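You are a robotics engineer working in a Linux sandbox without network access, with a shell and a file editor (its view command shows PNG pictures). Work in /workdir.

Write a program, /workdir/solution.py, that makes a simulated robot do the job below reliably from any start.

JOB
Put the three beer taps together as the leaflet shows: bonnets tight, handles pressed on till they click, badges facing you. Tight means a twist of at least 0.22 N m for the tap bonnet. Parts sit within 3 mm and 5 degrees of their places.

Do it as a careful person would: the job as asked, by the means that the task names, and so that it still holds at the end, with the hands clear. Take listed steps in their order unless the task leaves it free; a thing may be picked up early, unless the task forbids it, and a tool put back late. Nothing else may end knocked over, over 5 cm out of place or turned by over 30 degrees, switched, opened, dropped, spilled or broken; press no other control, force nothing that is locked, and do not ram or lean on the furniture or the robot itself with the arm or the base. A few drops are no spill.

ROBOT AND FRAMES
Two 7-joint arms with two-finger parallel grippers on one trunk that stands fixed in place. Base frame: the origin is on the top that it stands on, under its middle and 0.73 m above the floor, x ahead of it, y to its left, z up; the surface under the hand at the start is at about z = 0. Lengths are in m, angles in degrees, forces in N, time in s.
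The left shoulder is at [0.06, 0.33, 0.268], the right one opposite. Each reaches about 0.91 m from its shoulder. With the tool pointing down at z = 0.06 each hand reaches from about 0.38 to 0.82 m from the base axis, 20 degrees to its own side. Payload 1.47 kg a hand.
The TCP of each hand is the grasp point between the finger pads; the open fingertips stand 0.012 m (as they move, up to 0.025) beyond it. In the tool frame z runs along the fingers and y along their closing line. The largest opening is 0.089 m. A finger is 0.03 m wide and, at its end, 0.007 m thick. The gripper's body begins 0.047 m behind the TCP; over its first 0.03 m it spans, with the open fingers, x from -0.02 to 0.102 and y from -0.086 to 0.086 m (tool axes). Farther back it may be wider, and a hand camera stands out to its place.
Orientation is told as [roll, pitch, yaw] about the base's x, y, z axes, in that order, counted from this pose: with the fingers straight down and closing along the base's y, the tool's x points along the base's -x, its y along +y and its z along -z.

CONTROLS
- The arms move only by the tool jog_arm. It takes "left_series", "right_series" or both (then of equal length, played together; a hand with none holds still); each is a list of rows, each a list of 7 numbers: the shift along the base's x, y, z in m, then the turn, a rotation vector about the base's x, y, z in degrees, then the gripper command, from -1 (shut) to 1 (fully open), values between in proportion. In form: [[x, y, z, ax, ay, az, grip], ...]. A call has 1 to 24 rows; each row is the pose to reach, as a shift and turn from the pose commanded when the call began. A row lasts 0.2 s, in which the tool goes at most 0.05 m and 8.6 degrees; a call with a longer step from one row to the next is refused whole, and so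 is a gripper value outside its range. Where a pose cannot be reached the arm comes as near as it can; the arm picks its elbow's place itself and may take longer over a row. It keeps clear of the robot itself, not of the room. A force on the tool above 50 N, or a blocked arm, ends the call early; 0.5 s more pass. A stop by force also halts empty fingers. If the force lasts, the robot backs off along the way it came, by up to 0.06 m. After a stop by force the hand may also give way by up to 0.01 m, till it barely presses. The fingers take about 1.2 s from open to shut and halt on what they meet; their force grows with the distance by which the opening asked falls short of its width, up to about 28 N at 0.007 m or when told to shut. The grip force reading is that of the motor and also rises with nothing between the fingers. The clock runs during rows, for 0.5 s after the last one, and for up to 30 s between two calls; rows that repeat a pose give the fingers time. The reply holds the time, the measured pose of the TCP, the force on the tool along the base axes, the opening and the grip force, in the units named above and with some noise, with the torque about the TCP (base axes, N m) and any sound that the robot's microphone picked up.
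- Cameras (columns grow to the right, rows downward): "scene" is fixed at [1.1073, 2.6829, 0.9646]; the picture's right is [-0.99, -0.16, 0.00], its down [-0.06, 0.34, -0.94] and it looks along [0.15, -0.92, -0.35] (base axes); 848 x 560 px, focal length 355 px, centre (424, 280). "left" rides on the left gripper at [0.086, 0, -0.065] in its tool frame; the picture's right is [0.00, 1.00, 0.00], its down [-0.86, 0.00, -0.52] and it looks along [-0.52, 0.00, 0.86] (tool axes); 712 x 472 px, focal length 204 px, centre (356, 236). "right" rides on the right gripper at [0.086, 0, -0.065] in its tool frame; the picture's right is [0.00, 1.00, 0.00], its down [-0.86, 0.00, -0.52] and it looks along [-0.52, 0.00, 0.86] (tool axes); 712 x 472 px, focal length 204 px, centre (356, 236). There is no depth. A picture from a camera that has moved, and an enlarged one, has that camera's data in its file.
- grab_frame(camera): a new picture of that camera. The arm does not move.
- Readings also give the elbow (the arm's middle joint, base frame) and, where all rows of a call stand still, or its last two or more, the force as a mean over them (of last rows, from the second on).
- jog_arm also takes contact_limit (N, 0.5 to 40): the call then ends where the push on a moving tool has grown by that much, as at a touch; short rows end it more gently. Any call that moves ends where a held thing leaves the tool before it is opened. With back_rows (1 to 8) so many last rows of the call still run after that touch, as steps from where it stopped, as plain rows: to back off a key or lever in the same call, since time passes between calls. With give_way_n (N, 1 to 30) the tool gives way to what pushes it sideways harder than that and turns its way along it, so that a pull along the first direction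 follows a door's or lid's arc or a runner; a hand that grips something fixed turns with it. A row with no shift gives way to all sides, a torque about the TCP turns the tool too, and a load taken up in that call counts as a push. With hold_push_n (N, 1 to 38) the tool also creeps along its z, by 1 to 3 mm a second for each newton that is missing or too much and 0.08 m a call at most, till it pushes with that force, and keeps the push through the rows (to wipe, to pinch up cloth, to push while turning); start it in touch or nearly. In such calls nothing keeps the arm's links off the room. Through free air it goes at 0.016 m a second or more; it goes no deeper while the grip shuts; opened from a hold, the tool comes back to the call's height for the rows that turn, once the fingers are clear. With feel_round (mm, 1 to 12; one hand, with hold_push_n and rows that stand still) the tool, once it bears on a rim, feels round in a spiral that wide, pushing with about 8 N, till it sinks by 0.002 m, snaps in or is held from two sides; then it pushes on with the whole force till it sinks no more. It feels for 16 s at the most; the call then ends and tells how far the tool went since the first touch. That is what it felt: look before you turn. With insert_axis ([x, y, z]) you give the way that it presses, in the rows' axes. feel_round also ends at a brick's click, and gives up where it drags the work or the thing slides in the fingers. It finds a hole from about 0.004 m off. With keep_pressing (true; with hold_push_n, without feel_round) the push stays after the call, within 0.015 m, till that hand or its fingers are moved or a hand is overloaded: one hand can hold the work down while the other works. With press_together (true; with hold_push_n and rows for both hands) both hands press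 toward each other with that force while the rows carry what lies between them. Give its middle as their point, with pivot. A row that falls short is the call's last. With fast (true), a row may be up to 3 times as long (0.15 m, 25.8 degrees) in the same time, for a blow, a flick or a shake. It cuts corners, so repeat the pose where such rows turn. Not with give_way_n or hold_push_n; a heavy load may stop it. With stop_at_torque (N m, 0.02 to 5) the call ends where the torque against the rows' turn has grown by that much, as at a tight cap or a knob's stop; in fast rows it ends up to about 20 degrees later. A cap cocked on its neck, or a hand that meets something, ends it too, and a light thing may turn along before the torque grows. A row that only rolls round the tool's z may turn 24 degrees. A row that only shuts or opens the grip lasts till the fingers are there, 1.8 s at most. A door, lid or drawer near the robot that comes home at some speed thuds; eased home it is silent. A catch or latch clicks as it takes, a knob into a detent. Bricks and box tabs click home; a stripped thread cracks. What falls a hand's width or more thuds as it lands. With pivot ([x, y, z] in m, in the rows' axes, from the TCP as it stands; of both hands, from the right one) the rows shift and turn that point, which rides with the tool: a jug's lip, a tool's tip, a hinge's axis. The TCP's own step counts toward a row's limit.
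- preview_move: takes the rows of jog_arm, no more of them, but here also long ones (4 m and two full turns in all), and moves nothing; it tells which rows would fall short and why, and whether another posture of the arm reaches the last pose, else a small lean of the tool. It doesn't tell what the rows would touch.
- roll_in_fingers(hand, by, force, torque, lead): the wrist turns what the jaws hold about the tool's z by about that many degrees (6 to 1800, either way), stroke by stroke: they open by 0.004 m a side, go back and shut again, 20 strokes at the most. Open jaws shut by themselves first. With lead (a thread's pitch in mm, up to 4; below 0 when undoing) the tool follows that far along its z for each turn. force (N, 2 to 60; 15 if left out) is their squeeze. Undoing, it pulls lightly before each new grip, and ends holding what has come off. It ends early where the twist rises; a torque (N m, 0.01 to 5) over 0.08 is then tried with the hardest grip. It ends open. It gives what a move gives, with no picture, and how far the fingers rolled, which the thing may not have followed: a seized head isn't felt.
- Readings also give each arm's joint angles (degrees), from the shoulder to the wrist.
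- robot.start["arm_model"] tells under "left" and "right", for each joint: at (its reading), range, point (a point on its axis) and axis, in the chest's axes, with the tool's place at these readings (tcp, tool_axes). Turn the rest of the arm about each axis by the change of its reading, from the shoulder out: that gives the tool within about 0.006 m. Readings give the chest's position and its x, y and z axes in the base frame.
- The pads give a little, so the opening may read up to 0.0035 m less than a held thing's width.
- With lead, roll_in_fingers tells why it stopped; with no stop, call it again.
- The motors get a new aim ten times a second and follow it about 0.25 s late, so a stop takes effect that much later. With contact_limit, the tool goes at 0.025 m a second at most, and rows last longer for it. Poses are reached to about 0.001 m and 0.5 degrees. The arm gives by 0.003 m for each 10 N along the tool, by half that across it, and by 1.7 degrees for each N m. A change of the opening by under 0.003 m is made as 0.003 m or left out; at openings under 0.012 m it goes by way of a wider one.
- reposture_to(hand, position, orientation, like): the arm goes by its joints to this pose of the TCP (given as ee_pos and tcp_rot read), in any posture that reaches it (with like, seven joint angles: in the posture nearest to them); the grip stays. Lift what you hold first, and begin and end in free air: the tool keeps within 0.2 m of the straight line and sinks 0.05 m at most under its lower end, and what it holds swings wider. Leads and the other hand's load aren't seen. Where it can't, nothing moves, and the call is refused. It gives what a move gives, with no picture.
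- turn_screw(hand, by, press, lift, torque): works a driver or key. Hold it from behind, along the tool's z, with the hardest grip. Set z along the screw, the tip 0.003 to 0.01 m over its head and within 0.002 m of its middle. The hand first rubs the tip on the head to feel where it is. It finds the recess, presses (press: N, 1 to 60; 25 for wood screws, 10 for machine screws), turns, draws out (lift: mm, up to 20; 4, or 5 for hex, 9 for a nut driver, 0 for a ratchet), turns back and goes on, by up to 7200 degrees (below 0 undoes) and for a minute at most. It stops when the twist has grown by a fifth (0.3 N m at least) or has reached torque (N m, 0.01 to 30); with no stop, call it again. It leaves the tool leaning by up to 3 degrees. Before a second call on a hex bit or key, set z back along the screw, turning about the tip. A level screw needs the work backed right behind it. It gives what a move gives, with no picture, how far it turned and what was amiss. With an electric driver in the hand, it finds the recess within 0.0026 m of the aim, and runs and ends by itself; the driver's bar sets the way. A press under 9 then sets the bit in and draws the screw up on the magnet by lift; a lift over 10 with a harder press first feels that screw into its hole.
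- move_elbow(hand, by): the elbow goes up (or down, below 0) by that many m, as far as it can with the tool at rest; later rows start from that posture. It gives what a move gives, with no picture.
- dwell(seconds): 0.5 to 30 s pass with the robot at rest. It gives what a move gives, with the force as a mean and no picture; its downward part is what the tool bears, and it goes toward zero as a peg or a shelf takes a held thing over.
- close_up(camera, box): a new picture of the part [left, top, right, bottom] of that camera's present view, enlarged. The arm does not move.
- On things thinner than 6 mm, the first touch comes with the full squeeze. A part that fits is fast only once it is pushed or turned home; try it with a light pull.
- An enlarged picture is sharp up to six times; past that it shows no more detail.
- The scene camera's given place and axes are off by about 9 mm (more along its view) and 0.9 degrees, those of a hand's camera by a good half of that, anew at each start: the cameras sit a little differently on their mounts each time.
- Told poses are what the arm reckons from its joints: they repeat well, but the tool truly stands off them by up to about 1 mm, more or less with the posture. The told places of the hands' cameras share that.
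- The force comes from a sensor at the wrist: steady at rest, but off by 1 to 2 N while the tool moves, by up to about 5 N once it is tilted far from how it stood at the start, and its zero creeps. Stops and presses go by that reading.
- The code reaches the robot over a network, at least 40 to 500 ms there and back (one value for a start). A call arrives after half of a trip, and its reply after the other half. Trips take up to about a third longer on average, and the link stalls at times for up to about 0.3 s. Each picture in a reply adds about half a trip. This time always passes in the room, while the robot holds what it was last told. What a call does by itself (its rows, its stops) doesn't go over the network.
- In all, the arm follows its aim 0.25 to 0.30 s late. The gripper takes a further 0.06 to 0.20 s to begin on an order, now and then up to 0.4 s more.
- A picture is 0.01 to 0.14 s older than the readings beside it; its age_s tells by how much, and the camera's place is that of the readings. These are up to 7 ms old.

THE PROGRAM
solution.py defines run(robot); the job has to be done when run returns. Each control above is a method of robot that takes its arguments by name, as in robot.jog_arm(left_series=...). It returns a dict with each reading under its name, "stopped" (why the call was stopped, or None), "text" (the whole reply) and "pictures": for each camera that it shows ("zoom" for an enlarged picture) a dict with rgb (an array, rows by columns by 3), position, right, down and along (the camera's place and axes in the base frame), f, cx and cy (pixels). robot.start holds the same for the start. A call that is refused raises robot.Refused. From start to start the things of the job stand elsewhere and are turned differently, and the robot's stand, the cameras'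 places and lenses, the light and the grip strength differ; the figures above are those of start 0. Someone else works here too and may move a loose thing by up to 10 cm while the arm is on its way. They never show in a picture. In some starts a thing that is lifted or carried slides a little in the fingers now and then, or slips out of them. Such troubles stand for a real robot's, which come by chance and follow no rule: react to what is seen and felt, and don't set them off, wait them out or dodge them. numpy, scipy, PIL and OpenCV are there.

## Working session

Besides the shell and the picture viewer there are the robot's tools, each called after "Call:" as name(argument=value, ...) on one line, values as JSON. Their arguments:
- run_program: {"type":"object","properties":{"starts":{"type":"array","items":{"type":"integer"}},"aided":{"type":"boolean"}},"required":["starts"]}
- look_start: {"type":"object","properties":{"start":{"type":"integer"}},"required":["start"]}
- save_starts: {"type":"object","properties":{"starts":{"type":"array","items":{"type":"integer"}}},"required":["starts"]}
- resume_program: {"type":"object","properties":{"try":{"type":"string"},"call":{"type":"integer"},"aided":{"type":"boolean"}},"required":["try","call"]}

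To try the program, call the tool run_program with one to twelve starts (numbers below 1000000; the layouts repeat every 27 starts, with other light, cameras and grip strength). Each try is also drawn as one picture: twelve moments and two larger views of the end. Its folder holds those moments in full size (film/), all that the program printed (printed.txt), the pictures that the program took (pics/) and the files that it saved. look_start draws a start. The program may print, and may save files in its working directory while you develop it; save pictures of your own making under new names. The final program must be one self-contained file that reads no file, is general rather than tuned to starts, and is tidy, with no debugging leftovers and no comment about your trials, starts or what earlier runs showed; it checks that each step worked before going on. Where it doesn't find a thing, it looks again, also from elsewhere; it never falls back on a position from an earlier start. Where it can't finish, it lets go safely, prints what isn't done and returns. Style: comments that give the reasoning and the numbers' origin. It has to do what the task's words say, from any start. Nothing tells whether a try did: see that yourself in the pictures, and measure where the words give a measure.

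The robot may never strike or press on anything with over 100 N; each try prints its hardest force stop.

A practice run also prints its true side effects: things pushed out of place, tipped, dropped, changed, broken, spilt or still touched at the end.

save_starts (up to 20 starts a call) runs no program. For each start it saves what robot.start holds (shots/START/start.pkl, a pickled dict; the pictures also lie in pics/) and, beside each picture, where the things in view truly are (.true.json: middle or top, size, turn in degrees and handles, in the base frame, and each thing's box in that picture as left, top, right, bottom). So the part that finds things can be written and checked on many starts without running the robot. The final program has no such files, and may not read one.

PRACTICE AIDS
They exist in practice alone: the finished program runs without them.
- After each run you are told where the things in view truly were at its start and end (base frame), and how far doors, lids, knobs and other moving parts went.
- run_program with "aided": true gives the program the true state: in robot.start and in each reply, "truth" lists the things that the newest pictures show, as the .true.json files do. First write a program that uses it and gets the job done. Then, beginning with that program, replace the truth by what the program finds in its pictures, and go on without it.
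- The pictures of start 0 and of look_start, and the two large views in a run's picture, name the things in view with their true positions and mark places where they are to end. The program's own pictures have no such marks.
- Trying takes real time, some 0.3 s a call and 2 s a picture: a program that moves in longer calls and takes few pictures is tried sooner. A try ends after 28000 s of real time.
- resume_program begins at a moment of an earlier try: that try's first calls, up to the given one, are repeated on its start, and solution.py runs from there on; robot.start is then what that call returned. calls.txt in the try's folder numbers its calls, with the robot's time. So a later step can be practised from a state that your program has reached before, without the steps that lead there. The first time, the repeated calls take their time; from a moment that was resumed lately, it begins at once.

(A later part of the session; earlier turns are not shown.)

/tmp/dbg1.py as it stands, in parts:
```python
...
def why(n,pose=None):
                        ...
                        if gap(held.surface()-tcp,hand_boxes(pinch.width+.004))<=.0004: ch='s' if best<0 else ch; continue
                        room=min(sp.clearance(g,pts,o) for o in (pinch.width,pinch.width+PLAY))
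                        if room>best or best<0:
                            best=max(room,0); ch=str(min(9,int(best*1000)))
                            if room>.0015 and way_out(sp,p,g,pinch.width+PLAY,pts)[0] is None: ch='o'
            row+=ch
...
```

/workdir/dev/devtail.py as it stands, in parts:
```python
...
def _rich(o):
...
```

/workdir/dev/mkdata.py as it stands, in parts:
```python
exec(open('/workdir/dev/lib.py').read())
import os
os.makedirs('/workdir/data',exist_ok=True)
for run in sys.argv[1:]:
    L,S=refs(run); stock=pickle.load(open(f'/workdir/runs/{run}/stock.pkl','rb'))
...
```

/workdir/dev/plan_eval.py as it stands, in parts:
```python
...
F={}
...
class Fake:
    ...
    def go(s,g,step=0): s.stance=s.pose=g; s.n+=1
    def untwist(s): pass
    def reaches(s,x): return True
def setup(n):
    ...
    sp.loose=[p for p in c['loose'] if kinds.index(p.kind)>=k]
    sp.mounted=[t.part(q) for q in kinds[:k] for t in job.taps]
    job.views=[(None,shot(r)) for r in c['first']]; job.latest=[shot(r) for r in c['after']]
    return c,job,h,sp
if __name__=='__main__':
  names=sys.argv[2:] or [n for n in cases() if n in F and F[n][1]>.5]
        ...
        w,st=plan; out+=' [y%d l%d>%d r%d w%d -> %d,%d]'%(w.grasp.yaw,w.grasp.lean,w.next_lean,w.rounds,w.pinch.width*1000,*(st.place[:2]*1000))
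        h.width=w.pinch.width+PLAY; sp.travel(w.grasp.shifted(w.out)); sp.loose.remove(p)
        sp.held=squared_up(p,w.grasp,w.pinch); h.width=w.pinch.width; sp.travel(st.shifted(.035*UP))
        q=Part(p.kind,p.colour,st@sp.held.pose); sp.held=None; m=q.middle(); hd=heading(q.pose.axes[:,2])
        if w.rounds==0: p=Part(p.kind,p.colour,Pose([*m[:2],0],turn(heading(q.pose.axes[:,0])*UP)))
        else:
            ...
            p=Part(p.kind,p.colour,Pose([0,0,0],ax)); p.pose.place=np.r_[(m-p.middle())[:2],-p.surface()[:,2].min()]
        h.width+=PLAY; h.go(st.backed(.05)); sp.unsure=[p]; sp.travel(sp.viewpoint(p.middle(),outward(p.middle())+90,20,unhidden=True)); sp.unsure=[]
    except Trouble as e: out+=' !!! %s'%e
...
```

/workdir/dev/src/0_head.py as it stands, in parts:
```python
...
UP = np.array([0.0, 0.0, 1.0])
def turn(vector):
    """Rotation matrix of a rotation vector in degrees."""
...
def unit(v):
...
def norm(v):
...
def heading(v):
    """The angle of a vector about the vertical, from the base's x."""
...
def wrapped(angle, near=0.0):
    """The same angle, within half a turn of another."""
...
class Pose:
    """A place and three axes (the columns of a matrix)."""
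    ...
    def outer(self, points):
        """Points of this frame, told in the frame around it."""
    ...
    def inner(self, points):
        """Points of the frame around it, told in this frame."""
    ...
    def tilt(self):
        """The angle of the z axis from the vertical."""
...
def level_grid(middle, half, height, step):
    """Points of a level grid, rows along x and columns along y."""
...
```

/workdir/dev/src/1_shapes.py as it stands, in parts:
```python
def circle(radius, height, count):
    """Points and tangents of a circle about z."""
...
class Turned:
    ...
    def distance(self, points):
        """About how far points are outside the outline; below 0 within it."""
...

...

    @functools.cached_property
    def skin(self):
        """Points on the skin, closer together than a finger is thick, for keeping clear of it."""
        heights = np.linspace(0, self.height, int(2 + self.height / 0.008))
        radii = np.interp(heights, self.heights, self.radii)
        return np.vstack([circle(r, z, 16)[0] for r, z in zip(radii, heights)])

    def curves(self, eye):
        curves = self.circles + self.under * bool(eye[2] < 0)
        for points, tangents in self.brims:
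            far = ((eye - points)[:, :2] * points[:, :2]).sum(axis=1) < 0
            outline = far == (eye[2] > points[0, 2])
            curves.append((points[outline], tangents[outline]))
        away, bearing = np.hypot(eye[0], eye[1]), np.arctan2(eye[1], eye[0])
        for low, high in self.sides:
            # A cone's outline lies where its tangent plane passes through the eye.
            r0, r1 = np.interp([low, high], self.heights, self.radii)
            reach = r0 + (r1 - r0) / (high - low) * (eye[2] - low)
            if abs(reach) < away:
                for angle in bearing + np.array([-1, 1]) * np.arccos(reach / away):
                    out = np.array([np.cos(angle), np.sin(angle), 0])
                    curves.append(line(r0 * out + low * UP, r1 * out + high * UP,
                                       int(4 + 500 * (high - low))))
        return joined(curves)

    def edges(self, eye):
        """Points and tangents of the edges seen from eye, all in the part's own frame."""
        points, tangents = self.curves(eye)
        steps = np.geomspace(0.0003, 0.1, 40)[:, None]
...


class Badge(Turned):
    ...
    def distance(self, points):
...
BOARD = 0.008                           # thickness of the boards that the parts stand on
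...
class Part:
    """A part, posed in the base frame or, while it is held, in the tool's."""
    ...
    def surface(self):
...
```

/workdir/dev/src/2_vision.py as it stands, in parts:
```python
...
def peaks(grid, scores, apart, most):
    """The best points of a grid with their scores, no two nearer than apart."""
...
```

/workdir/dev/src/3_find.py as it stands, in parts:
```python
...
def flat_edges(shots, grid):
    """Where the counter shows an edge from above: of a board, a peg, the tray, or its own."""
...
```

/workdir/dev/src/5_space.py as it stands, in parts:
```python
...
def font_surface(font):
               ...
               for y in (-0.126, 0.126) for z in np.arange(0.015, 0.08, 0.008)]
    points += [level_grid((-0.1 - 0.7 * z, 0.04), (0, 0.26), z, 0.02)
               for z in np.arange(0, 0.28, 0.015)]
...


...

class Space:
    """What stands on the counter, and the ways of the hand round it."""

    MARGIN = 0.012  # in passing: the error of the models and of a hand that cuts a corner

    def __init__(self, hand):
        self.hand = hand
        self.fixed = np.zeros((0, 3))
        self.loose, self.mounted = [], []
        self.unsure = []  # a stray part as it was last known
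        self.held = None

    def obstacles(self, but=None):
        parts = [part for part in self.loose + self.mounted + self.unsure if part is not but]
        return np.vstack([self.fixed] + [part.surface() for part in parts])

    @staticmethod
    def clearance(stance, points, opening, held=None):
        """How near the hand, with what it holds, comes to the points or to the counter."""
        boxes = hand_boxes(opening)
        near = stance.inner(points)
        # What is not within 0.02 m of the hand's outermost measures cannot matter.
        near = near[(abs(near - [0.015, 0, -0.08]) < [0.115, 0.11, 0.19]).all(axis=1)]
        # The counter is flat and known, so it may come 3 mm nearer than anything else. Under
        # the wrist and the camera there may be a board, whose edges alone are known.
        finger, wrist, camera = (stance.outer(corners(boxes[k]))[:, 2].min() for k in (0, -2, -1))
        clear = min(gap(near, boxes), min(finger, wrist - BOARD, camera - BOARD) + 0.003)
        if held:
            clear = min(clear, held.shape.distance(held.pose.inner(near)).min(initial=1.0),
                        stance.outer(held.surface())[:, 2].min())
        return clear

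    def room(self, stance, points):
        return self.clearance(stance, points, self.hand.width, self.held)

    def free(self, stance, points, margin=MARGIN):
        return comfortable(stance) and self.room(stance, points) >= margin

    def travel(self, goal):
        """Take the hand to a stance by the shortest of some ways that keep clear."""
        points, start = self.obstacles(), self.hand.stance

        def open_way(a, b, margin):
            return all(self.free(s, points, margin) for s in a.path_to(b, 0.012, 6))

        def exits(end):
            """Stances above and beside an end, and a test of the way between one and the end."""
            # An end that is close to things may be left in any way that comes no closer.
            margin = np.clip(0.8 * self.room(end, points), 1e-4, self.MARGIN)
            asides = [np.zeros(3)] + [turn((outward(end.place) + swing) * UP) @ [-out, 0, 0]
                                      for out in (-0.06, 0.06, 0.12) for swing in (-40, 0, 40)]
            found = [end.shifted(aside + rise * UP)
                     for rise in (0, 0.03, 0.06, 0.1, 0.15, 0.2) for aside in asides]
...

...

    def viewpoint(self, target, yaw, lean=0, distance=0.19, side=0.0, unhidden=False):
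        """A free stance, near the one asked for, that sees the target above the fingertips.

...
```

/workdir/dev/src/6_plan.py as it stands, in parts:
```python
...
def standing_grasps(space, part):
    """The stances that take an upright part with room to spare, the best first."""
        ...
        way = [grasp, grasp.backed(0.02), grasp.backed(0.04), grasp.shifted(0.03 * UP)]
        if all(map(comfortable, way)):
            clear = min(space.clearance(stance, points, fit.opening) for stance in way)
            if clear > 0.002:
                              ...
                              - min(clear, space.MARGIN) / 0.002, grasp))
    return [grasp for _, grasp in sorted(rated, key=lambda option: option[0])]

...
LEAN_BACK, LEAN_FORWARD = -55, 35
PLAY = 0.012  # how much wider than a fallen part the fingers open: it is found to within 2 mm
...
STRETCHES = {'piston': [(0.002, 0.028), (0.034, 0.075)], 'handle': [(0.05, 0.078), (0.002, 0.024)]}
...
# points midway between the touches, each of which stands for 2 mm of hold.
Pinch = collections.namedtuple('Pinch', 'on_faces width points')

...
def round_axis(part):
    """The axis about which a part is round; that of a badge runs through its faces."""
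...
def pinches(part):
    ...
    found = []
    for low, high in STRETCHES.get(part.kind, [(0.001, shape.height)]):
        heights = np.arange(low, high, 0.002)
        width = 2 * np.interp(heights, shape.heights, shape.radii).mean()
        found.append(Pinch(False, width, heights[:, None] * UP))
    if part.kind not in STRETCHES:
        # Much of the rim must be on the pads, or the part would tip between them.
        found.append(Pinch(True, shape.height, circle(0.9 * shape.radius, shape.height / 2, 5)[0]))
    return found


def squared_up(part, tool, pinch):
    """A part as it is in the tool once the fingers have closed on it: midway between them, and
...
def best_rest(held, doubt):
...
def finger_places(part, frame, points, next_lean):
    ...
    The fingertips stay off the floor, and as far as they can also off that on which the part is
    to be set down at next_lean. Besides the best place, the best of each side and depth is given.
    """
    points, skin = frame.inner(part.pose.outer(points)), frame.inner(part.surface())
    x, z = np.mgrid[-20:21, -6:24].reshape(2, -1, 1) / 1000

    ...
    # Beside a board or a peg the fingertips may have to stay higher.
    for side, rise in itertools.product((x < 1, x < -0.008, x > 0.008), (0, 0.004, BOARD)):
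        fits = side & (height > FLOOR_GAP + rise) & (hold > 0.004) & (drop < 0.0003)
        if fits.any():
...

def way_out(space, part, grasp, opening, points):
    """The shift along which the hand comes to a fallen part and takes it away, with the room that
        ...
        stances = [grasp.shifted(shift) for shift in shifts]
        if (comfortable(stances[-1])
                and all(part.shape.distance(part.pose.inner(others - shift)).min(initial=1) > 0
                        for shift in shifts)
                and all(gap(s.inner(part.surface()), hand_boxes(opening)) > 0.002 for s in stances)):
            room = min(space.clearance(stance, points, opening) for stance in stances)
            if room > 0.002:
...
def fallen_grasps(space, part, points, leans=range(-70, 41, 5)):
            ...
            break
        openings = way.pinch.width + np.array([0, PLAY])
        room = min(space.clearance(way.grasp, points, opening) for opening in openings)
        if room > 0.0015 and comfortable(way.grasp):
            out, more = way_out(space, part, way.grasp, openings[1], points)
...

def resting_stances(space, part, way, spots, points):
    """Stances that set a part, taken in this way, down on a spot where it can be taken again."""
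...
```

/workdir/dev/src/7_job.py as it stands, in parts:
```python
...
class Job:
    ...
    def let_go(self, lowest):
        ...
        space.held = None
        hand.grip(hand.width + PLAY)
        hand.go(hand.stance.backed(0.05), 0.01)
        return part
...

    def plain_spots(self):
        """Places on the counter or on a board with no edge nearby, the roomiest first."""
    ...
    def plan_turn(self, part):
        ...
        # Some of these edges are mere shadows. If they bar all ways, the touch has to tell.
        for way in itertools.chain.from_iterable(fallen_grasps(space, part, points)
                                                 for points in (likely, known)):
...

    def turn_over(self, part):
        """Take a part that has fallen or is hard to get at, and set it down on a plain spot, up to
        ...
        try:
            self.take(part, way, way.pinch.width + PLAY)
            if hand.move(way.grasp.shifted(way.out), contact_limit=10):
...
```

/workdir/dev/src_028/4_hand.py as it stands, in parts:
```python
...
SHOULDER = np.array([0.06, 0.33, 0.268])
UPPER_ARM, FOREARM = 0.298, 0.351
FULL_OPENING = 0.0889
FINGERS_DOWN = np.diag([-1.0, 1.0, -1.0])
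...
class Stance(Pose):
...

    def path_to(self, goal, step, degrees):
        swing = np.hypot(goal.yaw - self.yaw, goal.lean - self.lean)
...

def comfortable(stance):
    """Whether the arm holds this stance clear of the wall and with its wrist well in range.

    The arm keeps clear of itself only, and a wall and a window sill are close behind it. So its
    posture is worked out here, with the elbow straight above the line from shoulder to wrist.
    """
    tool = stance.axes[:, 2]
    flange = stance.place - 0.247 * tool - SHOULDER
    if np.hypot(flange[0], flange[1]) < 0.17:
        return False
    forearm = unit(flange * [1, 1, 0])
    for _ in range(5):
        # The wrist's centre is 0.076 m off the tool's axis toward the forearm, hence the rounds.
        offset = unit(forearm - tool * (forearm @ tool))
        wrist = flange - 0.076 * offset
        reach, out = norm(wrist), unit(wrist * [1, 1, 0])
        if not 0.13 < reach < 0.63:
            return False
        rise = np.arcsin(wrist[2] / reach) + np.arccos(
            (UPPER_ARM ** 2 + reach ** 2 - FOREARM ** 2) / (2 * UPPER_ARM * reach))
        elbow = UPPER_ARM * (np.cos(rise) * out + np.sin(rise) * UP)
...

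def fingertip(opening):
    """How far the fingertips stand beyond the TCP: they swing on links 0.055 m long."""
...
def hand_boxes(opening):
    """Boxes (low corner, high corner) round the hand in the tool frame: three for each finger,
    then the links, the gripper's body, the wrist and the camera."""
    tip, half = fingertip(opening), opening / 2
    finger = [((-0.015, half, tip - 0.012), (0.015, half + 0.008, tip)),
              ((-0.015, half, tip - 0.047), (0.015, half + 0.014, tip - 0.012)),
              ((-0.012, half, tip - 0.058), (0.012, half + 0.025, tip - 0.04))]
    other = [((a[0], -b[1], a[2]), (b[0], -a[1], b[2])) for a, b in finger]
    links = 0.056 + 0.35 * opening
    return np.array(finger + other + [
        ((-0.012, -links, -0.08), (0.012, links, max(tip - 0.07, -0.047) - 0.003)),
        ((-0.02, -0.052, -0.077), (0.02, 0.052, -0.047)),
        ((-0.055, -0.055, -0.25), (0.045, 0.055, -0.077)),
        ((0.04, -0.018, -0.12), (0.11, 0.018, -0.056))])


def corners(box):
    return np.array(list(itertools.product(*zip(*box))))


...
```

View /tmp/v1.png

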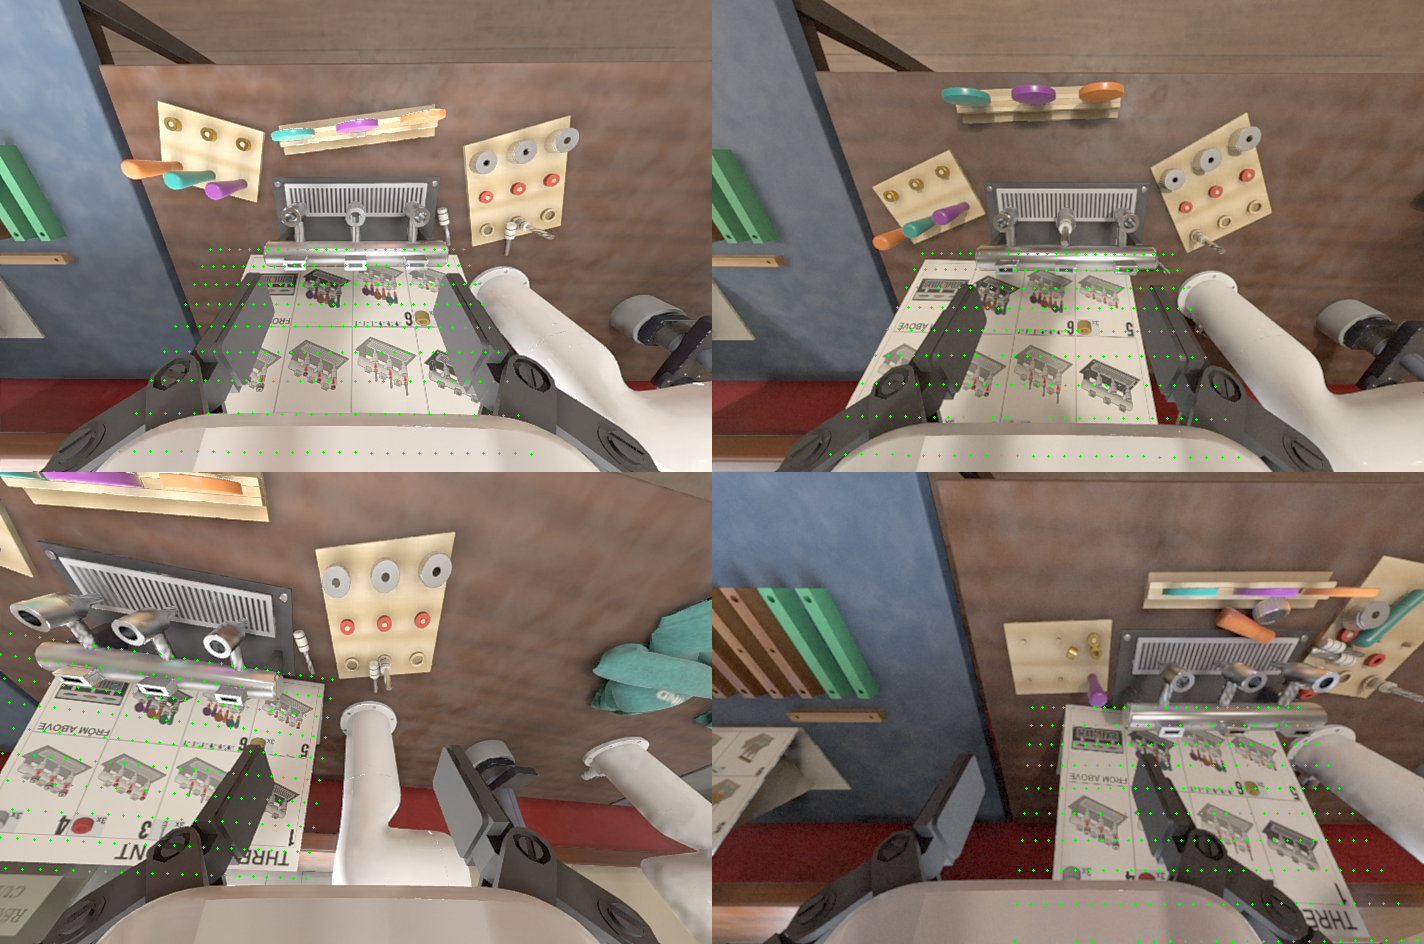

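```bash
cd /workdir/dev/src; python3 - <<'E'
s=open('4_hand.py').read()
a=s.index("def comfortable(stance)"); b=s.index("def fingertip(")
s=s[:a]+'''def comfortable(stance):
    """Whether the arm holds this stance clear of the wall and with its wrist well in range."""
    if stance.posture is None:
        return False
    elbow, wrist, slope = stance.posture
    tool, out = stance.axes[:, 2], unit((wrist - SHOULDER) * [1, 1, 0])
    flange = stance.place - FLANGE * tool
    roll = np.degrees(np.arctan2(tool[1] * out[0] - tool[0] * out[1],
                                 tool @ (np.sin(slope) * out - np.cos(slope) * UP)))
    bend = np.degrees(np.arccos((np.cos(slope) * out + np.sin(slope) * UP) @ tool))
    twist = heading((flange - wrist) @ stance.axes)
    # The elbow and its housing, 0.11 m to its side, stay 0.06 m and more from the wall at
    # x = -0.24. Swung far to the right, the shoulder's housing would turn toward the sill.
    clear = elbow[0] > -0.095 and elbow[0] - 0.11 * out[1] > -0.18 and heading(out) > -35
    # With the wrist nearly straight, its joints spin for a small move of the tool.
    return (clear and bend > 15 and abs(roll) < 115 and abs(twist) < 158
            and abs(stance.yaw - outward(flange)) < 158)


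'''+s[b:]
s=s.replace('''    def path_to(self, goal, step, degrees):''','''    @functools.cached_property
    def posture(self):
        """The places of elbow and wrist and the forearm's slope, or None if it is out of reach.

        The arm keeps clear of itself only, and a wall and a window sill are close behind it. So
        its posture is worked out here, with the elbow above the line from shoulder to wrist.
        """
        tool = self.axes[:, 2]
        flange = self.place - FLANGE * tool - SHOULDER
        if np.hypot(flange[0], flange[1]) < 0.17:
            return None
        forearm = unit(flange * [1, 1, 0])
        for _ in range(5):
            # The wrist's centre is 0.076 m off the tool's axis toward the forearm, so it is found
            # in rounds.
            wrist = flange - 0.076 * unit(forearm - tool * (forearm @ tool))
            reach, out = norm(wrist), unit(wrist * [1, 1, 0])
            if not 0.13 < reach < 0.63:
                return None
            rise = np.arcsin(wrist[2] / reach) + np.arccos(
                (UPPER_ARM ** 2 + reach ** 2 - FOREARM ** 2) / (2 * UPPER_ARM * reach))
            elbow = UPPER_ARM * (np.cos(rise) * out + np.sin(rise) * UP)
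            # The forearm's axis points 12.75 degrees below the line from elbow to wrist.
            slope = np.arctan2((wrist - elbow)[2], (wrist - elbow) @ out) - np.radians(12.75)
            forearm = np.cos(slope) * out + np.sin(slope) * UP
        return SHOULDER + elbow, SHOULDER + wrist, slope

    def path_to(self, goal, step, degrees):''')
s=s.replace("UPPER_ARM, FOREARM = 0.298, 0.351\n","UPPER_ARM, FOREARM, FLANGE = 0.298, 0.351, 0.247  # shoulder to elbow to wrist, and on to the TCP\n")
a=s.index('    """Boxes (low corner, high corner)'); b=s.index("def corners(")
s=s[:a]+'''    """Boxes (low corner, high corner) round the hand in the tool frame: three for each finger,
    then the links, the gripper's body as it widens to the wrist, a block on it, and the camera."""
    tip, half = fingertip(opening), opening / 2
    finger = [((-0.015, half, tip - 0.028), (0.015, half + 0.008, tip)),
              ((-0.015, half, tip - 0.047), (0.015, half + 0.016, tip - 0.028)),
              ((-0.012, half, tip - 0.058), (0.012, half + 0.025, tip - 0.04))]
    other = [((a[0], -b[1], a[2]), (b[0], -a[1], b[2])) for a, b in finger]
    links = 0.056 + 0.35 * opening
    return np.array(finger + other + [
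        ((-0.012, -links, -0.08), (0.012, links, max(tip - 0.07, -0.047) - 0.003)),
        ((-0.02, -0.052, -0.077), (0.02, 0.052, -0.047)),
        ((-0.031, -0.052, -0.11), (0.031, 0.052, -0.077)),
        ((-0.046, -0.052, -0.25), (0.046, 0.052, -0.11)),
        ((-0.057, -0.018, -0.112), (-0.02, 0.018, -0.076)),
        ((0.03, -0.018, -0.12), (0.11, 0.018, -0.056))])


'''+s[b:]
open('4_hand.py','w').write(s)

s=open('5_space.py').read()
s=s.replace("level_grid((-0.1 - 0.7 * z, 0.04), (0, 0.26), z, 0.02)","level_grid((-0.115 - 0.7 * z, 0.04), (0, 0.26), z, 0.015)")
a=s.index("    @staticmethod\n    def clearance"); b=s.index("    def viewpoint")
s=s[:a]+'''    def free(self, stance, points, margin=MARGIN):
        return clearance(stance, points, self.hand.width, self.held) >= margin

    def travel(self, goal):
        """Take the hand to a stance by a way that keeps clear."""
        hand, points = self.hand, self.obstacles()
        way = route(hand.stance, goal, points, hand.width, self.held)
        if way is None:
            raise Trouble('no clear way was found')
        for end in way:
            # A long turn is made in pieces, between which the arm's posture is put right.
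            for stance in hand.stance.path_to(end, 1, 75):
                if self.free(hand.stance, points):
                    hand.untwist()
                hand.go(stance)

'''+s[b:]
a=s.index("class Space:"); b=s.index("    def __init__(self, hand):")
s=s[:a]+'''MARGIN = 0.012  # in passing: the error of the models and of a hand that cuts a corner


def clearance(stance, points, opening, held=None):
    """How near the arm, with what it holds, comes to the points or to the counter.

    It is below 0 for a stance that the arm should not take at all.
    """
    if not comfortable(stance):
        return -1.0
    boxes, near = hand_boxes(opening), stance.inner(points)
    # What is not within 0.02 m of the hand's outermost measures cannot matter.
    near = near[(abs(near - [0.015, 0, -0.08]) < [0.115, 0.11, 0.19]).all(axis=1)]
    # The counter is flat and known, so it may come 3 mm nearer than anything else. Under all but
    # the fingers there may be a board, whose edges alone are known.
    lowest = stance.place[2] + (boxes * stance.axes[2]).min(axis=1).sum(axis=1)
    clear = min(gap(near, boxes), min(lowest[:6].min(), lowest[6:].min() - BOARD) + 0.003,
                gap(points, [[stance.posture[1]] * 2]) - 0.055)  # the wrist's housing, as a ball
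    if held:
        clear = min(clear, held.shape.distance(held.pose.inner(near)).min(initial=1.0),
                    stance.outer(held.surface())[:, 2].min())
    return clear


def route(start, goal, points, opening, held):
    """The stances on the shortest of some ways to a goal that keep clear, or None."""
    def open_way(a, b, margin=MARGIN):
        path = a.path_to(b, 0.012, 6)
        # The end and every fourth stance first, since most ways fail there already.
        return all(clearance(s, points, opening, held) >= margin for s in path[::-4] + path)

    @functools.cache
    def exits(end):
        """Stances above and beside an end that can be reached from it, and the end itself."""
        # An end that is close to things may be left in any way that comes no closer.
        margin = np.clip(0.8 * clearance(end, points, opening, held), 1e-4, MARGIN)
        asides = [np.zeros(3)] + [turn((outward(end.place) + swing) * UP) @ [-out, 0, 0]
                                  for out in (-0.06, 0.06, 0.12) for swing in (-40, 0, 40)]
        found = [end.shifted(aside + rise * UP)
                 for rise in (0, 0.03, 0.06, 0.1, 0.15, 0.2) for aside in asides]
        return [end] + found[1:], functools.cache(lambda s: s is end or open_way(end, s, margin))

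    @functools.cache
    def direct(a, b):
        (firsts, may_leave), (lasts, may_arrive) = exits(a), exits(b)
        ways = [(a, first, last, b) for first in firsts for last in lasts]
        ways.sort(key=lambda way: sum(norm(p.place - q.place) for p, q in zip(way, way[1:])))
        return next((list(dict.fromkeys(way))[1:] for way in ways if may_leave(way[1])
                     and may_arrive(way[2]) and open_way(way[1], way[2])), None)

    # Between stances that lean far, the wrist may have to come upright on the way.
    hubs = [Stance([0.33, np.clip(end.place[1], 0.45, 0.75), 0.3], end.yaw) for end in (start, goal)]
    for stops in ([], hubs[:1], hubs[1:], hubs):
        ends = [start, *stops, goal]
        if all(map(direct, ends, ends[1:])):
            return sum(map(direct, ends, ends[1:]), [])
    return None


class Space:
    """What stands on the counter, and the ways of the hand round it."""

'''+s[b:]
s=s.replace("self.MARGIN","MARGIN")
open('5_space.py','w').write(s)

s=open('6_plan.py').read()
old=s[s.index("        if all(map(comfortable, way)):"):s.index("    return [grasp for _, grasp in sorted(rated")]
s=s.replace(old,'''        clear = min(clearance(stance, points, fit.opening) for stance in way)
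        if clear > 0.002:
            # 2 mm more room is worth 10 degrees of lean, or 60 of yaw away from the taps' yaw.
            rated.append((abs(lean) / 10 + abs(yaw - outward(foot) + 20) / 60
                          - min(clear, MARGIN) / 0.002, grasp))
''')
s=s.replace("space.clearance(","clearance(").replace("way_out(space, ","way_out(").replace("fallen_grasps(space, ","fallen_grasps(")
s=s.replace("        if (comfortable(stances[-1])\n                and all(part.shape","        if (all(part.shape").replace("\n                        for shift in shifts)\n","\n                for shift in shifts)\n")
s=s.replace("        if room > 0.0015 and comfortable(way.grasp):","        if room > 0.0015:")
s=s.replace('''    if part.kind not in STRETCHES:
        # Much of the rim must be on the pads, or the part would tip between them.
        found.append(Pinch(True, shape.height, circle(0.9 * shape.radius, shape.height / 2, 5)[0]))
    return found
''','''    # By its end faces, much of their rim must be on the pads, or it would tip between them.
    rim = circle(0.9 * shape.radii[[0, -1]].min(), shape.height / 2, 5)[0]
    return found + [Pinch(True, shape.height, rim)]
''')
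s=s.replace("Pinch = collections.namedtuple('Pinch', 'on_faces width points')","""class Pinch(collections.namedtuple('Pinch', 'on_faces width points')):
    def opening(self):
        return min(self.width + PLAY, FULL_OPENING)
""")
s=s.replace("        openings = way.pinch.width + np.array([0, PLAY])\n","        openings = way.pinch.width, way.pinch.opening()\n")
s=s.replace('''    for side, rise in itertools.product((x < 1, x < -0.008, x > 0.008), (0, 0.004, BOARD)):
        fits = side & (height''','''    for side, rise in itertools.product(range(-32, 33, 8), (0, 0.004, BOARD)):
        fits = (abs(x - side / 1000) < 0.0045) & (height''')
s=s.replace("x, z = np.mgrid[-20:21, -6:24]","x, z = np.mgrid[-34:35:2, -22:32]")
s=s.replace("Besides the best place, the best of each side and depth is given.","The best place of each stretch and depth is given.")
a=s.index("def resting_stances")
s=s[:a]+'''def settled(part, rounds):
    """A part as it comes to rest on the counter, when let go near the rest that it is meant for."""
    axis, middle = round_axis(part), part.middle()
    level = (part.kind == 'badge') != (rounds == 1)
    swing = np.cross(axis, unit(axis * ([1, 1, 0] if level else [0, 0, 1])))
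    axes = turn(unit(swing) * np.degrees(np.arcsin(norm(swing)))) @ part.pose.axes
    if rounds == 0:
        axes = turn(heading(axes[:, 0]) * UP)
    foot = (middle - axes[:, 2] * part.shape.height / 2)[:2]
    return Part(part.kind, part.colour, Pose([*foot, -(part.shape.skin @ axes[2]).min()], axes))


def resting_stances(space, held, way, spots, points):
    """Stances that set a part, taken in this way, down on a spot where it can be taken again."""
    tip = corners(hand_boxes(way.pinch.width)[0])
    for spot, swing in itertools.product(spots, sorted(range(-135, 136, 30), key=abs)):
        stance = Stance(np.zeros(3), outward(spot) + swing, way.next_lean)
        skin = stance.outer(held.surface())
        centre = (skin.min(axis=0) + skin.max(axis=0)) / 2
        lowest = min(skin[:, 2].min(), stance.outer(tip)[:, 2].min())
        stance = stance.shifted(spot - [*centre[:2], lowest])
        resting = settled(Part(held.kind, held.colour, stance @ held.pose), way.rounds)
        # The fingertips may come right down to the counter here, since it is found by touch.
        stances = [stance.shifted(0.003 * UP), stance.backed(0.05), stance.shifted(0.035 * UP)]
        if (resting.shape.distance(resting.pose.inner(points)).min() > 0.008
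                and all(clearance(s, points, way.pinch.opening()) > 0.004 for s in stances)):
            if way.rounds:
                following = fallen_grasps(resting, points, (LEAN_BACK, LEAN_FORWARD - 3, LEAN_FORWARD))
                if following and following[0].rounds < way.rounds:
                    yield stance
            elif standing_grasps(space, resting):
                yield stance
'''
open('6_plan.py','w').write(s)

s=open('7_job.py').read()
a=s.index("    def plain_spots(self"); b=s.index("    def turn_over(self")
s=s[:a]+'''    def plain_spots(self, near):
        """Places on the counter or on a board with no edge nearby, the roomy and near ones first."""
        grid = level_grid(*COUNTER, 0, 0.002)
        plain = ~flat_edges(self.latest, grid)
        room = 0.002 * cv2.distanceTransform(plain.astype(np.uint8), cv2.DIST_L2, 5)
        # Within the work area by 0.07 m, lest a part that rolls go over the counter's edge.
        room *= (abs(grid[..., :2] - WORK_AREA[0]) < np.subtract(WORK_AREA[1], 0.07)).all(axis=2)
        spots = [spot for spot in peaks(grid, room, 0.025, 120) if spot[1] > 0.02]
        spots.sort(key=lambda spot: norm(spot[0] - near) / 0.2 - min(spot[1], 0.05) / 0.01)
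        return [spot for spot, _ in spots]

    def plan_turn(self, part):
        """A way to take a fallen part and the stance at which to set it down, or None."""
        hand, space, spots = self.hand, self.space, self.plain_spots(part.middle())
        grid = level_grid(*COUNTER, BOARD, 0.003)
        known = np.vstack([space.obstacles(but=part), *self.felt])
        likely = np.vstack([known, grid[flat_edges([shot for _, shot in self.views], grid)]])
        # Some of these edges are mere shadows. If they bar all ways, the touch has to tell.
        for way in (way for points in (likely, known) for way in fallen_grasps(part, points)):
            above, held = way.grasp.shifted(way.out), squared_up(part, way.grasp, way.pinch)
            if (hand.reaches([above, way.grasp])
                    and route(hand.stance, above, space.obstacles(), way.pinch.opening(), None)):
                for stance in itertools.islice(resting_stances(space, held, way, spots, likely), 4):
                    over = stance.shifted(0.035 * UP)
                    if (hand.reaches([over, stance])
                            and route(above, over, space.obstacles(but=part), way.pinch.width, held)):
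                        return way, stance
        return None

'''+s[b:]
s=s.replace("self.take(part, way, way.pinch.width + PLAY)","self.take(part, way, way.pinch.opening())")
s=s.replace("        hand.grip(hand.width + PLAY)\n","        hand.grip(min(hand.width + PLAY, FULL_OPENING))\n")
open('7_job.py','w').write(s)

s=open('../plan_eval.py').read()
s=s.replace("w.pinch.width+PLAY","w.pinch.opening()").replace("h.width+=PLAY","h.width=w.pinch.opening()")
a=s.index("        if w.rounds==0: p="); b=s.index("        h.width=w.pinch.opening(); h.go")
s=s[:a]+"        p=settled(q,w.rounds)\n"+s[b:]
open('../plan_eval.py','w').write(s)
for f in ('../dry.py','/tmp/dbg1.py'):
    s=open(f).read().replace("sp.clearance(","clearance(").replace("way_out(sp,","way_out(").replace("pinch.width+PLAY","pinch.opening()"); open(f,'w').write(s)
E
cd /workdir; (OMP_NUM_THREADS=1 timeout 570 python3 dev/plan_eval.py 0 > /tmp/o0 2>&1 & OMP_NUM_THREADS=1 timeout 570 python3 dev/plan_eval.py 1 > /tmp/o1 2>&1; wait) ; cat /tmp/o0 /tmp/o1 | sort -k2,2 | sed 's/ -> /→/g'
```

```text
0_11 bad (128,765,28) t129: STUCK 5s
12_10 bad (319,570,12) t102: STUCK 69s
17_10 bad (347,479,10) t97: STUCK 89s
17_11 bad (291,561,19) t89: STUCK 1s
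19_10 bad (360,551,16) t70: STUCK 40s
1_10 bad (335,534,20) t105: STUCK 84s
2_10 bad (398,642,17) t105: STUCK 15s
4_10 bad (321,639,12) t92: STUCK 5s
7_10 bad (243,1109,4) t87: [y-70 l-55>33 r0 w60→231,976] OK 3s
17_4 bon (249,612,25) t178: STUCK 33s
17_5 bon (385,432,14) t164: [y-149 l40>-55 r1 w34→418,475] [y-79 l25>-55 r0 w34→416,486] OK 5s
1_4 bon (333,585,20) t135: [y-179 l5>-40 r1 w34→358,841] [y-47 l-50>35 r0 w34→383,820] OK 6s
1_5 bon (327,448,23) t16: [y-168 l0>-16 r0 w34→417,261] OK 2s
4_4 bon (321,439,10) t178: [y-294 l30>-55 r1 w34→419,423] [y-86 l25>-55 r0 w34→418,434] OK 8s
4_5 bon (375,421,17) t90: [y-151 l15>15 r1 w34→421,477] [y-113 l-45>35 r0 w34→429,469] OK 4s
7_4 bon (259,522,26) t179: [y-247 l35>-55 r1 w34→417,425] [y-86 l25>-55 r0 w34→416,436] OK 6s
0_7 col (293,884,19) t36: [y-211 l5>35 r0 w20→402,875] OK 4s
17_6 col (287,937,14) t0: [y-65 l-10>-9 r0 w20→380,972] OK 5s
19_7 col (333,767,10) t91: [y-101 l20>0 r1 w12→412,805] [y-231 l10>-55 r0 w20→424,797] OK 7s
1_7 col (272,866,18) t90: [y-128 l10>-55 r0 w20→381,846] OK 2s
2_6 col (141,611,10) t90: STUCK 3s
2_7 col (352,829,18) t91: [y-59 l10>-55 r0 w20→428,872] OK 2s
7_6 col (450,893,10) t89: [y-176 l-15>-15 r1 w20→423,793] [y-172 l10>-55 r0 w20→425,781] OK 5s
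7_7 col (331,714,10) t89: [y19 l0>0 r1 w12→254,846] [y-96 l10>-55 r0 w20→187,956] OK 9s
12_8 han (306,856,19) t87: [y-194 l35>-52 r0 w23→420,747] OK 3s
12_9 han (285,919,19) t86: [y-168 l0>3 r1 w23→171,973] [y2 l35>-55 r0 w23→430,749] OK 5s
17_8 han (379,682,11) t87: [y-110 l0>3 r1 w17→348,558] [y-93 l35>-55 r0 w23→350,565] OK 7s
17_9 han (306,770,16) t96: [y-26 l0>6 r1 w23→386,866] [y-168 l-55>35 r0 w23→430,858] OK 9s
19_9 han (355,673,25) t112: [y-176 l10>31 r1 w23→394,824] [y-21 l35>-55 r0 w17→428,800] OK 6s
1_8 han (322,406,19) t87: [y-31 l30>-55 r0 w17→429,278] OK 2s
1_9 han (312,609,18) t99: STUCK 13s
2_8 han (339,742,11) t87: [y-123 l0>-3 r1 w17→349,609] [y-88 l35>-55 r0 w23→344,555] OK 6s
4_8 han (250,932,11) t87: [y14 l35>-52 r0 w17→192,966] OK 3s
4_9 han (313,673,22) t93: [y-193 l0>-4 r1 w23→232,856] [y-122 l35>-55 r0 w17→197,977] OK 8s
7_8 han (354,812,11) t87: [y-152 l35>-52 r0 w17→277,841] OK 3s
7_9 han (294,847,15) t94: [y-151 l0>4 r1 w23→217,892] [y27 l30>-55 r0 w17→250,908] OK 6s
0_0 pis (359,611,9) t90: [y-189 l-5>0 r1 w77→333,454] [y-81 l35>-55 r0 w16→417,393] OK 6s
0_1 pis (249,319,16) t90: [y-239 l30>-55 r0 w16→428,398] OK 3s
10_0 pis (208,433,8) t90: [y-273 l-15>-15 r1 w9→382,796] [y-139 l35>-55 r0 w16→386,772] OK 6s
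12_0 pis (174,634,13) t90: STUCK 8s
12_1 pis (351,509,9) t89: [y-203 l20>19 r1 w16→327,260] [y-210 l35>-55 r0 w9→357,253] OK 5s
13_0 pis (257,424,11) t84: [y-277 l0>5 r1 w16→395,465] [y-174 l35>-55 r0 w9→408,444] OK 5s
17_1 pis (146,454,8) t90: STUCK 2s
19_0 pis (232,615,51) t36: STUCK 19s
1_0 pis (279,439,16) t89: [y-121 l0>0 r1 w9→289,249] [y-99 l35>-55 r0 w9→392,253] OK 6s
1_1 pis (281,438,16) t90: [y-274 l35>-55 r0 w9→405,275] OK 5s
2_0 pis (271,448,16) t89: [y-259 l30>-55 r0 w9→345,482] OK 8s
2_1 pis (282,822,13) t91: [y-114 l0>-1 r1 w16→343,729] [y-109 l35>-55 r0 w9→350,654] OK 6s
4_0 pis (317,608,8) t90: STUCK 7s
4_1 pis (319,542,13) t89: STUCK 8s
6_0 pis (211,469,8) t90: STUCK 4s
6_1 pis (209,434,8) t90: [y-171 l5>5 r1 w16→438,440] [y-26 l30>-55 r0 w16→417,427] OK 5s
7_0 pis (217,458,13) t90: [y-276 l-15>-15 r1 w9→422,451] [y-117 l35>-55 r0 w9→407,425] OK 5s
0_2 sea (284,583,20) t1: STUCK 3s
17_2 sea (298,484,11) t9: [y-243 l0>9 r0 w21→351,546] OK 6s
19_2 sea (272,451,9) t28: [y-88 l-20>-46 r0 w21→414,236] OK 8s
19_3 sea (247,774,15) t33: STUCK 3s
1_2 sea (196,437,9) t29: [y-187 l25>35 r0 w21→195,251] OK 2s
1_3 sea (266,399,18) t34: [y-138 l20>35 r0 w21→220,249] OK 2s
2_2 sea (381,351,19) t92: [y-151 l5>-55 r0 w21→416,293] OK 2s
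2_3 sea (259,698,19) t0: STUCK 2s
3_2 sea (173,740,10) t0: STUCK 2s
6_2 sea (159,460,11) t89: STUCK 1s
7_2 sea (283,645,20) t0: STUCK 2s
```

```bash
cd /workdir; cat > /tmp/dbg2.py <<'E'
s=open('/workdir/dev/plan_eval.py').read(); exec(s[:s.index("if __name__")])
NAMES='tip mid knuckle tip mid knuckle links body body2 wrist block camera'.split()
def who(g,pts,o):
    near=g.inner(pts); out=[]
    for nm,b in zip(NAMES,hand_boxes(o)):
        d=np.linalg.norm(np.maximum(np.maximum(b[0]-near,near-b[1]),0),axis=1); k=d.argmin()
        if d[k]<.0015: out.append('%s(%d,%d,%d)'%(nm,*(pts[k]*1000)))
    return out
def why(n,top=6):
    c,job,h,sp=setup(n); p=Part(c['kind'],c['colour'],_rich(F[n][0])); pts=sp.obstacles(); axis=round_axis(p); res=[]
    print(n,p.kind,p.middle()*1000,'tilt %d head %d'%(p.pose.tilt(),heading(p.pose.axes[:,2])),[tuple((q.pose.place[:2]*1000).astype(int).tolist()) for q in sp.loose if q.kind=='badge'])
    for pinch,swing in itertools.product(pinches(p),range(0,360,10)):
        middle=p.pose.outer(pinch.points.mean(axis=0)); yaw=wrapped(heading(p.pose.axes[:,2])+swing,outward(middle))
        along=np.degrees(np.arcsin(min(abs(axis@turn(yaw*UP)[:,1]),1))); askew=90-along if pinch.on_faces else along
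        if askew>=15: continue
        for lean in range(-70,41,5):
            frame=Stance(middle,yaw,lean); held=squared_up(p,frame,pinch)
            rest=comfortable(frame) and best_rest(held,.3*askew)
            if rest:
                for place,merit in finger_places(p,frame,pinch.points,rest[0]):
                    tcp=place-fingertip(pinch.width)*UP; g=Stance(frame.outer(tcp),yaw,lean)
                    if gap(held.surface()-tcp,hand_boxes(pinch.width+.004))<=.0004: continue
                    near=g.inner(pts); near=near[(abs(near - [0.015, 0, -0.08]) < [0.115, 0.11, 0.19]).all(axis=1)]; B=hand_boxes(pinch.opening())
                    pen=np.minimum(near-B[:,None,0],B[:,None,1]-near).min(axis=2).max()
                    res.append((pen,pinch.width,yaw,lean,place,g,pinch))
    res.sort(key=lambda r:r[0]); seen=set()
    for pen,w,yaw,lean,place,g,pinch in res:
        if (w,yaw//30) in seen: continue
        seen.add((w,yaw//30)); print('  pen %.1f w%d y%d l%d'%(pen*1000,w*1000,yaw,lean),(place*1000).astype(int),'%.1f'%(1000*clearance(g,pts,pinch.opening())),*who(g,pts,pinch.opening()))
        if len(seen)>=top: break
for n in sys.argv[1:]: why(n,3)
E
python3 /tmp/dbg2.py 0_2 7_2 2_3 17_4 4_0 4_1 6_0 6_2 17_1 1_9 4_10 17_11 2_10
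```

```text
0_2 seal [284.234 583.735  20.667] tilt 1 head -136 [(411, 731), (391, 552), (401, 641)]
  pen -0.1 w21 y-176 l0 [12  0  2] 0.1 body(272,632,91) body2(262,635,122) wrist(263,549,153)
  pen 2.3 w21 y-96 l0 [12  0  2] 0.0 wrist(263,639,153) block(264,549,122) camera(274,639,106)
  pen 3.3 w21 y-6 l0 [-12   0   2] 0.0 body(274,549,91) body2(264,549,122) wrist(257,638,153)
7_2 seal [283.028 645.151  20.272] tilt 0 head 173 [(364, 716), (370, 536), (367, 626)]
2_3 seal [259.324 698.116  19.985] tilt 0 head 151 [(427, 739), (420, 559), (423, 649)]
17_4 bonnet [249.987 612.616  25.422] tilt 178 head 131 [(422, 773), (428, 593), (425, 683)]
  pen 4.1 w34 y-8 l-35 [-4  0 -3] 0.0 tip(265,640,31) mid(270,640,61) knuckle(274,640,68) knuckle(267,562,68) body(272,557,98)
  pen 4.1 w34 y-188 l35 [ 4  0 -3] 0.0 knuckle(267,562,68) tip(265,640,31) mid(270,640,61) knuckle(274,640,68) body(272,557,98) camera(424,604,85)
  pen 4.2 w34 y-58 l-10 [-4  0 -3] 0.0 mid(267,628,68) knuckle(209,588,76) links(198,558,117) body2(260,554,136) block(264,552,121) camera(250,636,114)
4_0 piston [317.118 608.623   8.302] tilt 90 head 81 [(371, 702), (347, 523), (359, 612)]
  pen -1.4 w77 y1 l0 [-4  0  1] 1.4 camera(260,626,83)
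  pen 0.7 w77 y-188 l10 [4 0 2] 0.0 body(357,629,82) camera(359,587,74)
  pen 1.8 w9 y-98 l5 [28  0  1] 0.0 tip(307,644,6) links(260,654,83) body(272,647,83)
4_1 piston [319.339 542.082  13.537] tilt 89 head -66 [(371, 702), (347, 523), (359, 612)]
  pen 2.8 w16 y-56 l-25 [12  0  5] 0.0 tip(289,557,16) body(347,547,74)
  pen 2.9 w16 y-236 l5 [12  0  3] 0.0 tip(295,551,16) tip(341,554,21) mid(347,552,52) body(267,538,83) camera(344,523,87)
  pen 3.1 w77 y-166 l0 [-4  0  1] 0.0 tip(333,494,21) mid(340,494,63) knuckle(340,494,58) tip(289,587,16) body(342,512,85) block(260,536,106) camera(352,533,85)
6_0 piston [211.273 469.187   8.212] tilt 90 head -161 [(367, 727), (387, 548), (377, 638)]
  pen -4.6 w77 y-241 l0 [0 0 1] -1000.0
  pen -1.6 w9 y-171 l20 [12  0 -4] 1.6
  pen 0.6 w77 y-61 l-25 [8 0 3] 0.0 camera(190,534,117)
6_2 seal [159.906 460.994  11.002] tilt 89 head 90 [(367, 727), (387, 548), (377, 638)]
  pen -1.8 w21 y-259 l-15 [12  0  4] 1.8
  pen 4.6 w9 y-189 l40 [-2  0  0] -1.5 links(209,500,76) body(209,500,76) camera(313,438,28)
  pen 7.1 w21 y-89 l15 [4 0 3] 0.0 tip(134,480,15) links(190,500,95) body(209,500,76) camera(173,516,85)
17_1 piston [146.395 454.214   8.276] tilt 90 head -131 [(422, 773), (428, 593), (425, 683)]
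  pen 4.8 w77 y-211 l40 [-12   0   4] -7.3 tip(174,497,6) knuckle(190,500,56) links(209,500,76) body2(205,392,76) camera(214,391,23)
  pen 8.9 w77 y-31 l-30 [12  0  4] -1000.0 mid(180,500,59) knuckle(180,500,59) tip(113,420,45) mid(113,420,45) links(209,500,76) block(208,392,69)
  pen 13.1 w16 y-141 l10 [-12   0   5] 0.0 tip(134,480,15) camera(248,543,76)
1_9 handle [312.055 609.164  18.15 ] tilt 99 head 68 [(357, 727), (356, 547), (356, 637)]
  pen 1.9 w82 y-191 l10 [-2  0  5] 0.0 tip(295,562,16) body(353,653,83) block(275,632,118) camera(360,616,79)
  pen 2.3 w17 y-111 l5 [-12   0   8] 0.0 tip(283,580,16) links(360,553,87) body2(266,623,118) wrist(261,552,152) block(270,549,124)
  pen 3.0 w17 y-281 l-5 [12  0  8] 0.0 tip(283,580,16) body(266,565,97) body2(267,556,124) wrist(260,635,152) camera(277,549,104)
4_10 badge [321.366 639.639  12.646] tilt 92 head 71 [(371, 702), (347, 523)]
  pen 1.6 w60 y-68 l-30 [12  0  2] 0.0 tip(357,673,21) mid(370,672,58) tip(283,635,16)
  pen 1.6 w60 y-158 l30 [-12   0   3] 0.0 body2(368,708,87) camera(371,674,69)
  pen 2.5 w60 y-148 l0 [12  0  4] 0.0 tip(349,613,21) block(277,640,111) camera(366,691,85)
17_11 badge [291.431 561.941  19.017] tilt 89 head 115 [(425, 683)]
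2_10 badge [398.824 642.933  17.812] tilt 105 head 129 [(427, 739), (423, 649)]
  pen -10.9 w60 y-180 l-15 [-6  0  2] 11.7
  pen -6.7 w60 y-170 l-10 [-10   0   4] 6.7
  pen -6.2 w60 y0 l-10 [12  0  2] 6.2
```

```bash
cd /workdir; python3 - <<'E'
s=open('dev/src/6_plan.py').read()
s=s.replace('''STRETCHES.get(part.kind, [(0.001, shape.height)]):
        heights = np.arange(low, high, 0.002)''','''STRETCHES.get(part.kind, [(0.0005, shape.height - 0.0005)]):
        heights = np.arange(high, low, -0.002)''')
s=s.replace("(hold > 0.004)","(hold > 0.0035)")
open('dev/src/6_plan.py','w').write(s)
s=open('dev/plan_eval.py').read()
s=s.replace("    sp.mounted=[","    import os\n    if os.environ.get('NOB'): sp.loose=[p for p in sp.loose if p.kind!='badge']\n    sp.mounted=[")
open('dev/plan_eval.py','w').write(s)
E
C="0_2 7_2 2_3 19_3 17_4 4_0 4_1 6_0 6_2 17_1 1_9 19_0"
for e in "" 1; do echo NOB=$e; (NOB=$e OMP_NUM_THREADS=1 python3 dev/plan_eval.py 0 $C > /tmp/o0 2>&1 & NOB=$e OMP_NUM_THREADS=1 python3 dev/plan_eval.py 1 $C > /tmp/o1 2>&1; wait) ; cat /tmp/o0 /tmp/o1 | sort -k2,2 | sed 's/ -> /→/g'; done
cat > /tmp/dbg3.py <<'E'
s=open('/workdir/dev/plan_eval.py').read(); exec(s[:s.index("if __name__")])
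for n in sys.argv[1:]:
    c,job,h,sp=setup(n); p=Part(c['kind'],c['colour'],_rich(F[n][0])); pts=sp.obstacles(); W=fallen_grasps(p,pts)
    print(n,[(int(w.grasp.yaw),w.grasp.lean,w.next_lean,w.rounds) for w in W])
    for w in W[:1]:
        held=squared_up(p,w.grasp,w.pinch)
        for spot in job.plain_spots(p.middle())[:2]:
          for sw in (-75,15,75):
            st=Stance(spot+.03*UP,outward(spot)+sw,w.next_lean); r=settled(Part(p.kind,None,st@held.pose),w.rounds)
            print('  ',spot,sw,'%.1f %d'%(r.pose.tilt(),heading(r.pose.axes[:,2])),[(int(x.grasp.yaw),x.grasp.lean,x.next_lean,x.rounds) for x in fallen_grasps(r,pts,(-55,32,35))][:3])
E
python3 /tmp/dbg3.py 2_10 17_10
```

```text
NOB=
17_4 bon (249,612,25) t178: STUCK 33s
1_9 han (312,609,18) t99: STUCK 16s
17_1 pis (146,454,8) t90: STUCK 2s
19_0 pis (232,615,51) t36: STUCK 20s
4_0 pis (317,608,8) t90: STUCK 7s
4_1 pis (319,542,13) t89: STUCK 9s
6_0 pis (211,469,8) t90: STUCK 4s
0_2 sea (284,583,20) t1: [y-6 l-30>-30 r0 w21→345,455] OK 7s
19_3 sea (247,774,15) t33: STUCK 4s
2_3 sea (259,698,19) t0: STUCK 7s
6_2 sea (159,460,11) t89: STUCK 2s
7_2 sea (283,645,20) t0: STUCK 8s
NOB=1
17_4 bon (249,612,25) t178: STUCK 33s
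1_9 han (312,609,18) t99: [y-191 l30>0 r1 w82→371,821] [y-227 l-55>35 r0 w23→391,818] OK 14s
17_1 pis (146,454,8) t90: STUCK 2s
19_0 pis (232,615,51) t36: STUCK 20s
4_0 pis (317,608,8) t90: [y-178 l20>0 r1 w77→413,474] [y-83 l35>-55 r0 w16→420,450] OK 9s
4_1 pis (319,542,13) t89: [y-236 l35>-55 r0 w9→403,492] OK 10s
6_0 pis (211,469,8) t90: STUCK 4s
19_3 sea (247,774,15) t33: STUCK 4s
2_3 sea (259,698,19) t0: STUCK 7s
6_2 sea (159,460,11) t89: STUCK 2s
2_10 [(-190, -5.0, np.float64(17.0), 1)]
   [0.346 0.574 0.   ] -75 90.0 107 []
   [0.346 0.574 0.   ] 15 90.0 -162 []
   [0.346 0.574 0.   ] 75 90.0 -102 []
   [0.346 0.548 0.   ] -75 90.0 103 []
   [0.346 0.548 0.   ] 15 90.0 -166 []
   [0.346 0.548 0.   ] 75 90.0 -106 []
17_10 [(-148, 0.0, np.float64(-10.0), 1), (-148, 0.0, np.float64(-10.0), 1), (-148, 5.0, np.float64(-6.0), 1), (-148, 10.0, np.float64(-1.0), 1), (-168, 10.0, np.float64(0.0), 1), (-148, 10.0, np.float64(-1.0), 1)]
   [0.35 0.56 0.  ] -75 90.0 -86 []
   [0.35 0.56 0.  ] 15 90.0 3 []
   [0.35 0.56 0.  ] 75 90.0 63 []
   [0.346 0.586 0.   ] -75 90.0 -82 []
   [0.346 0.586 0.   ] 15 90.0 7 []
   [0.346 0.586 0.   ] 75 90.0 67 []
```

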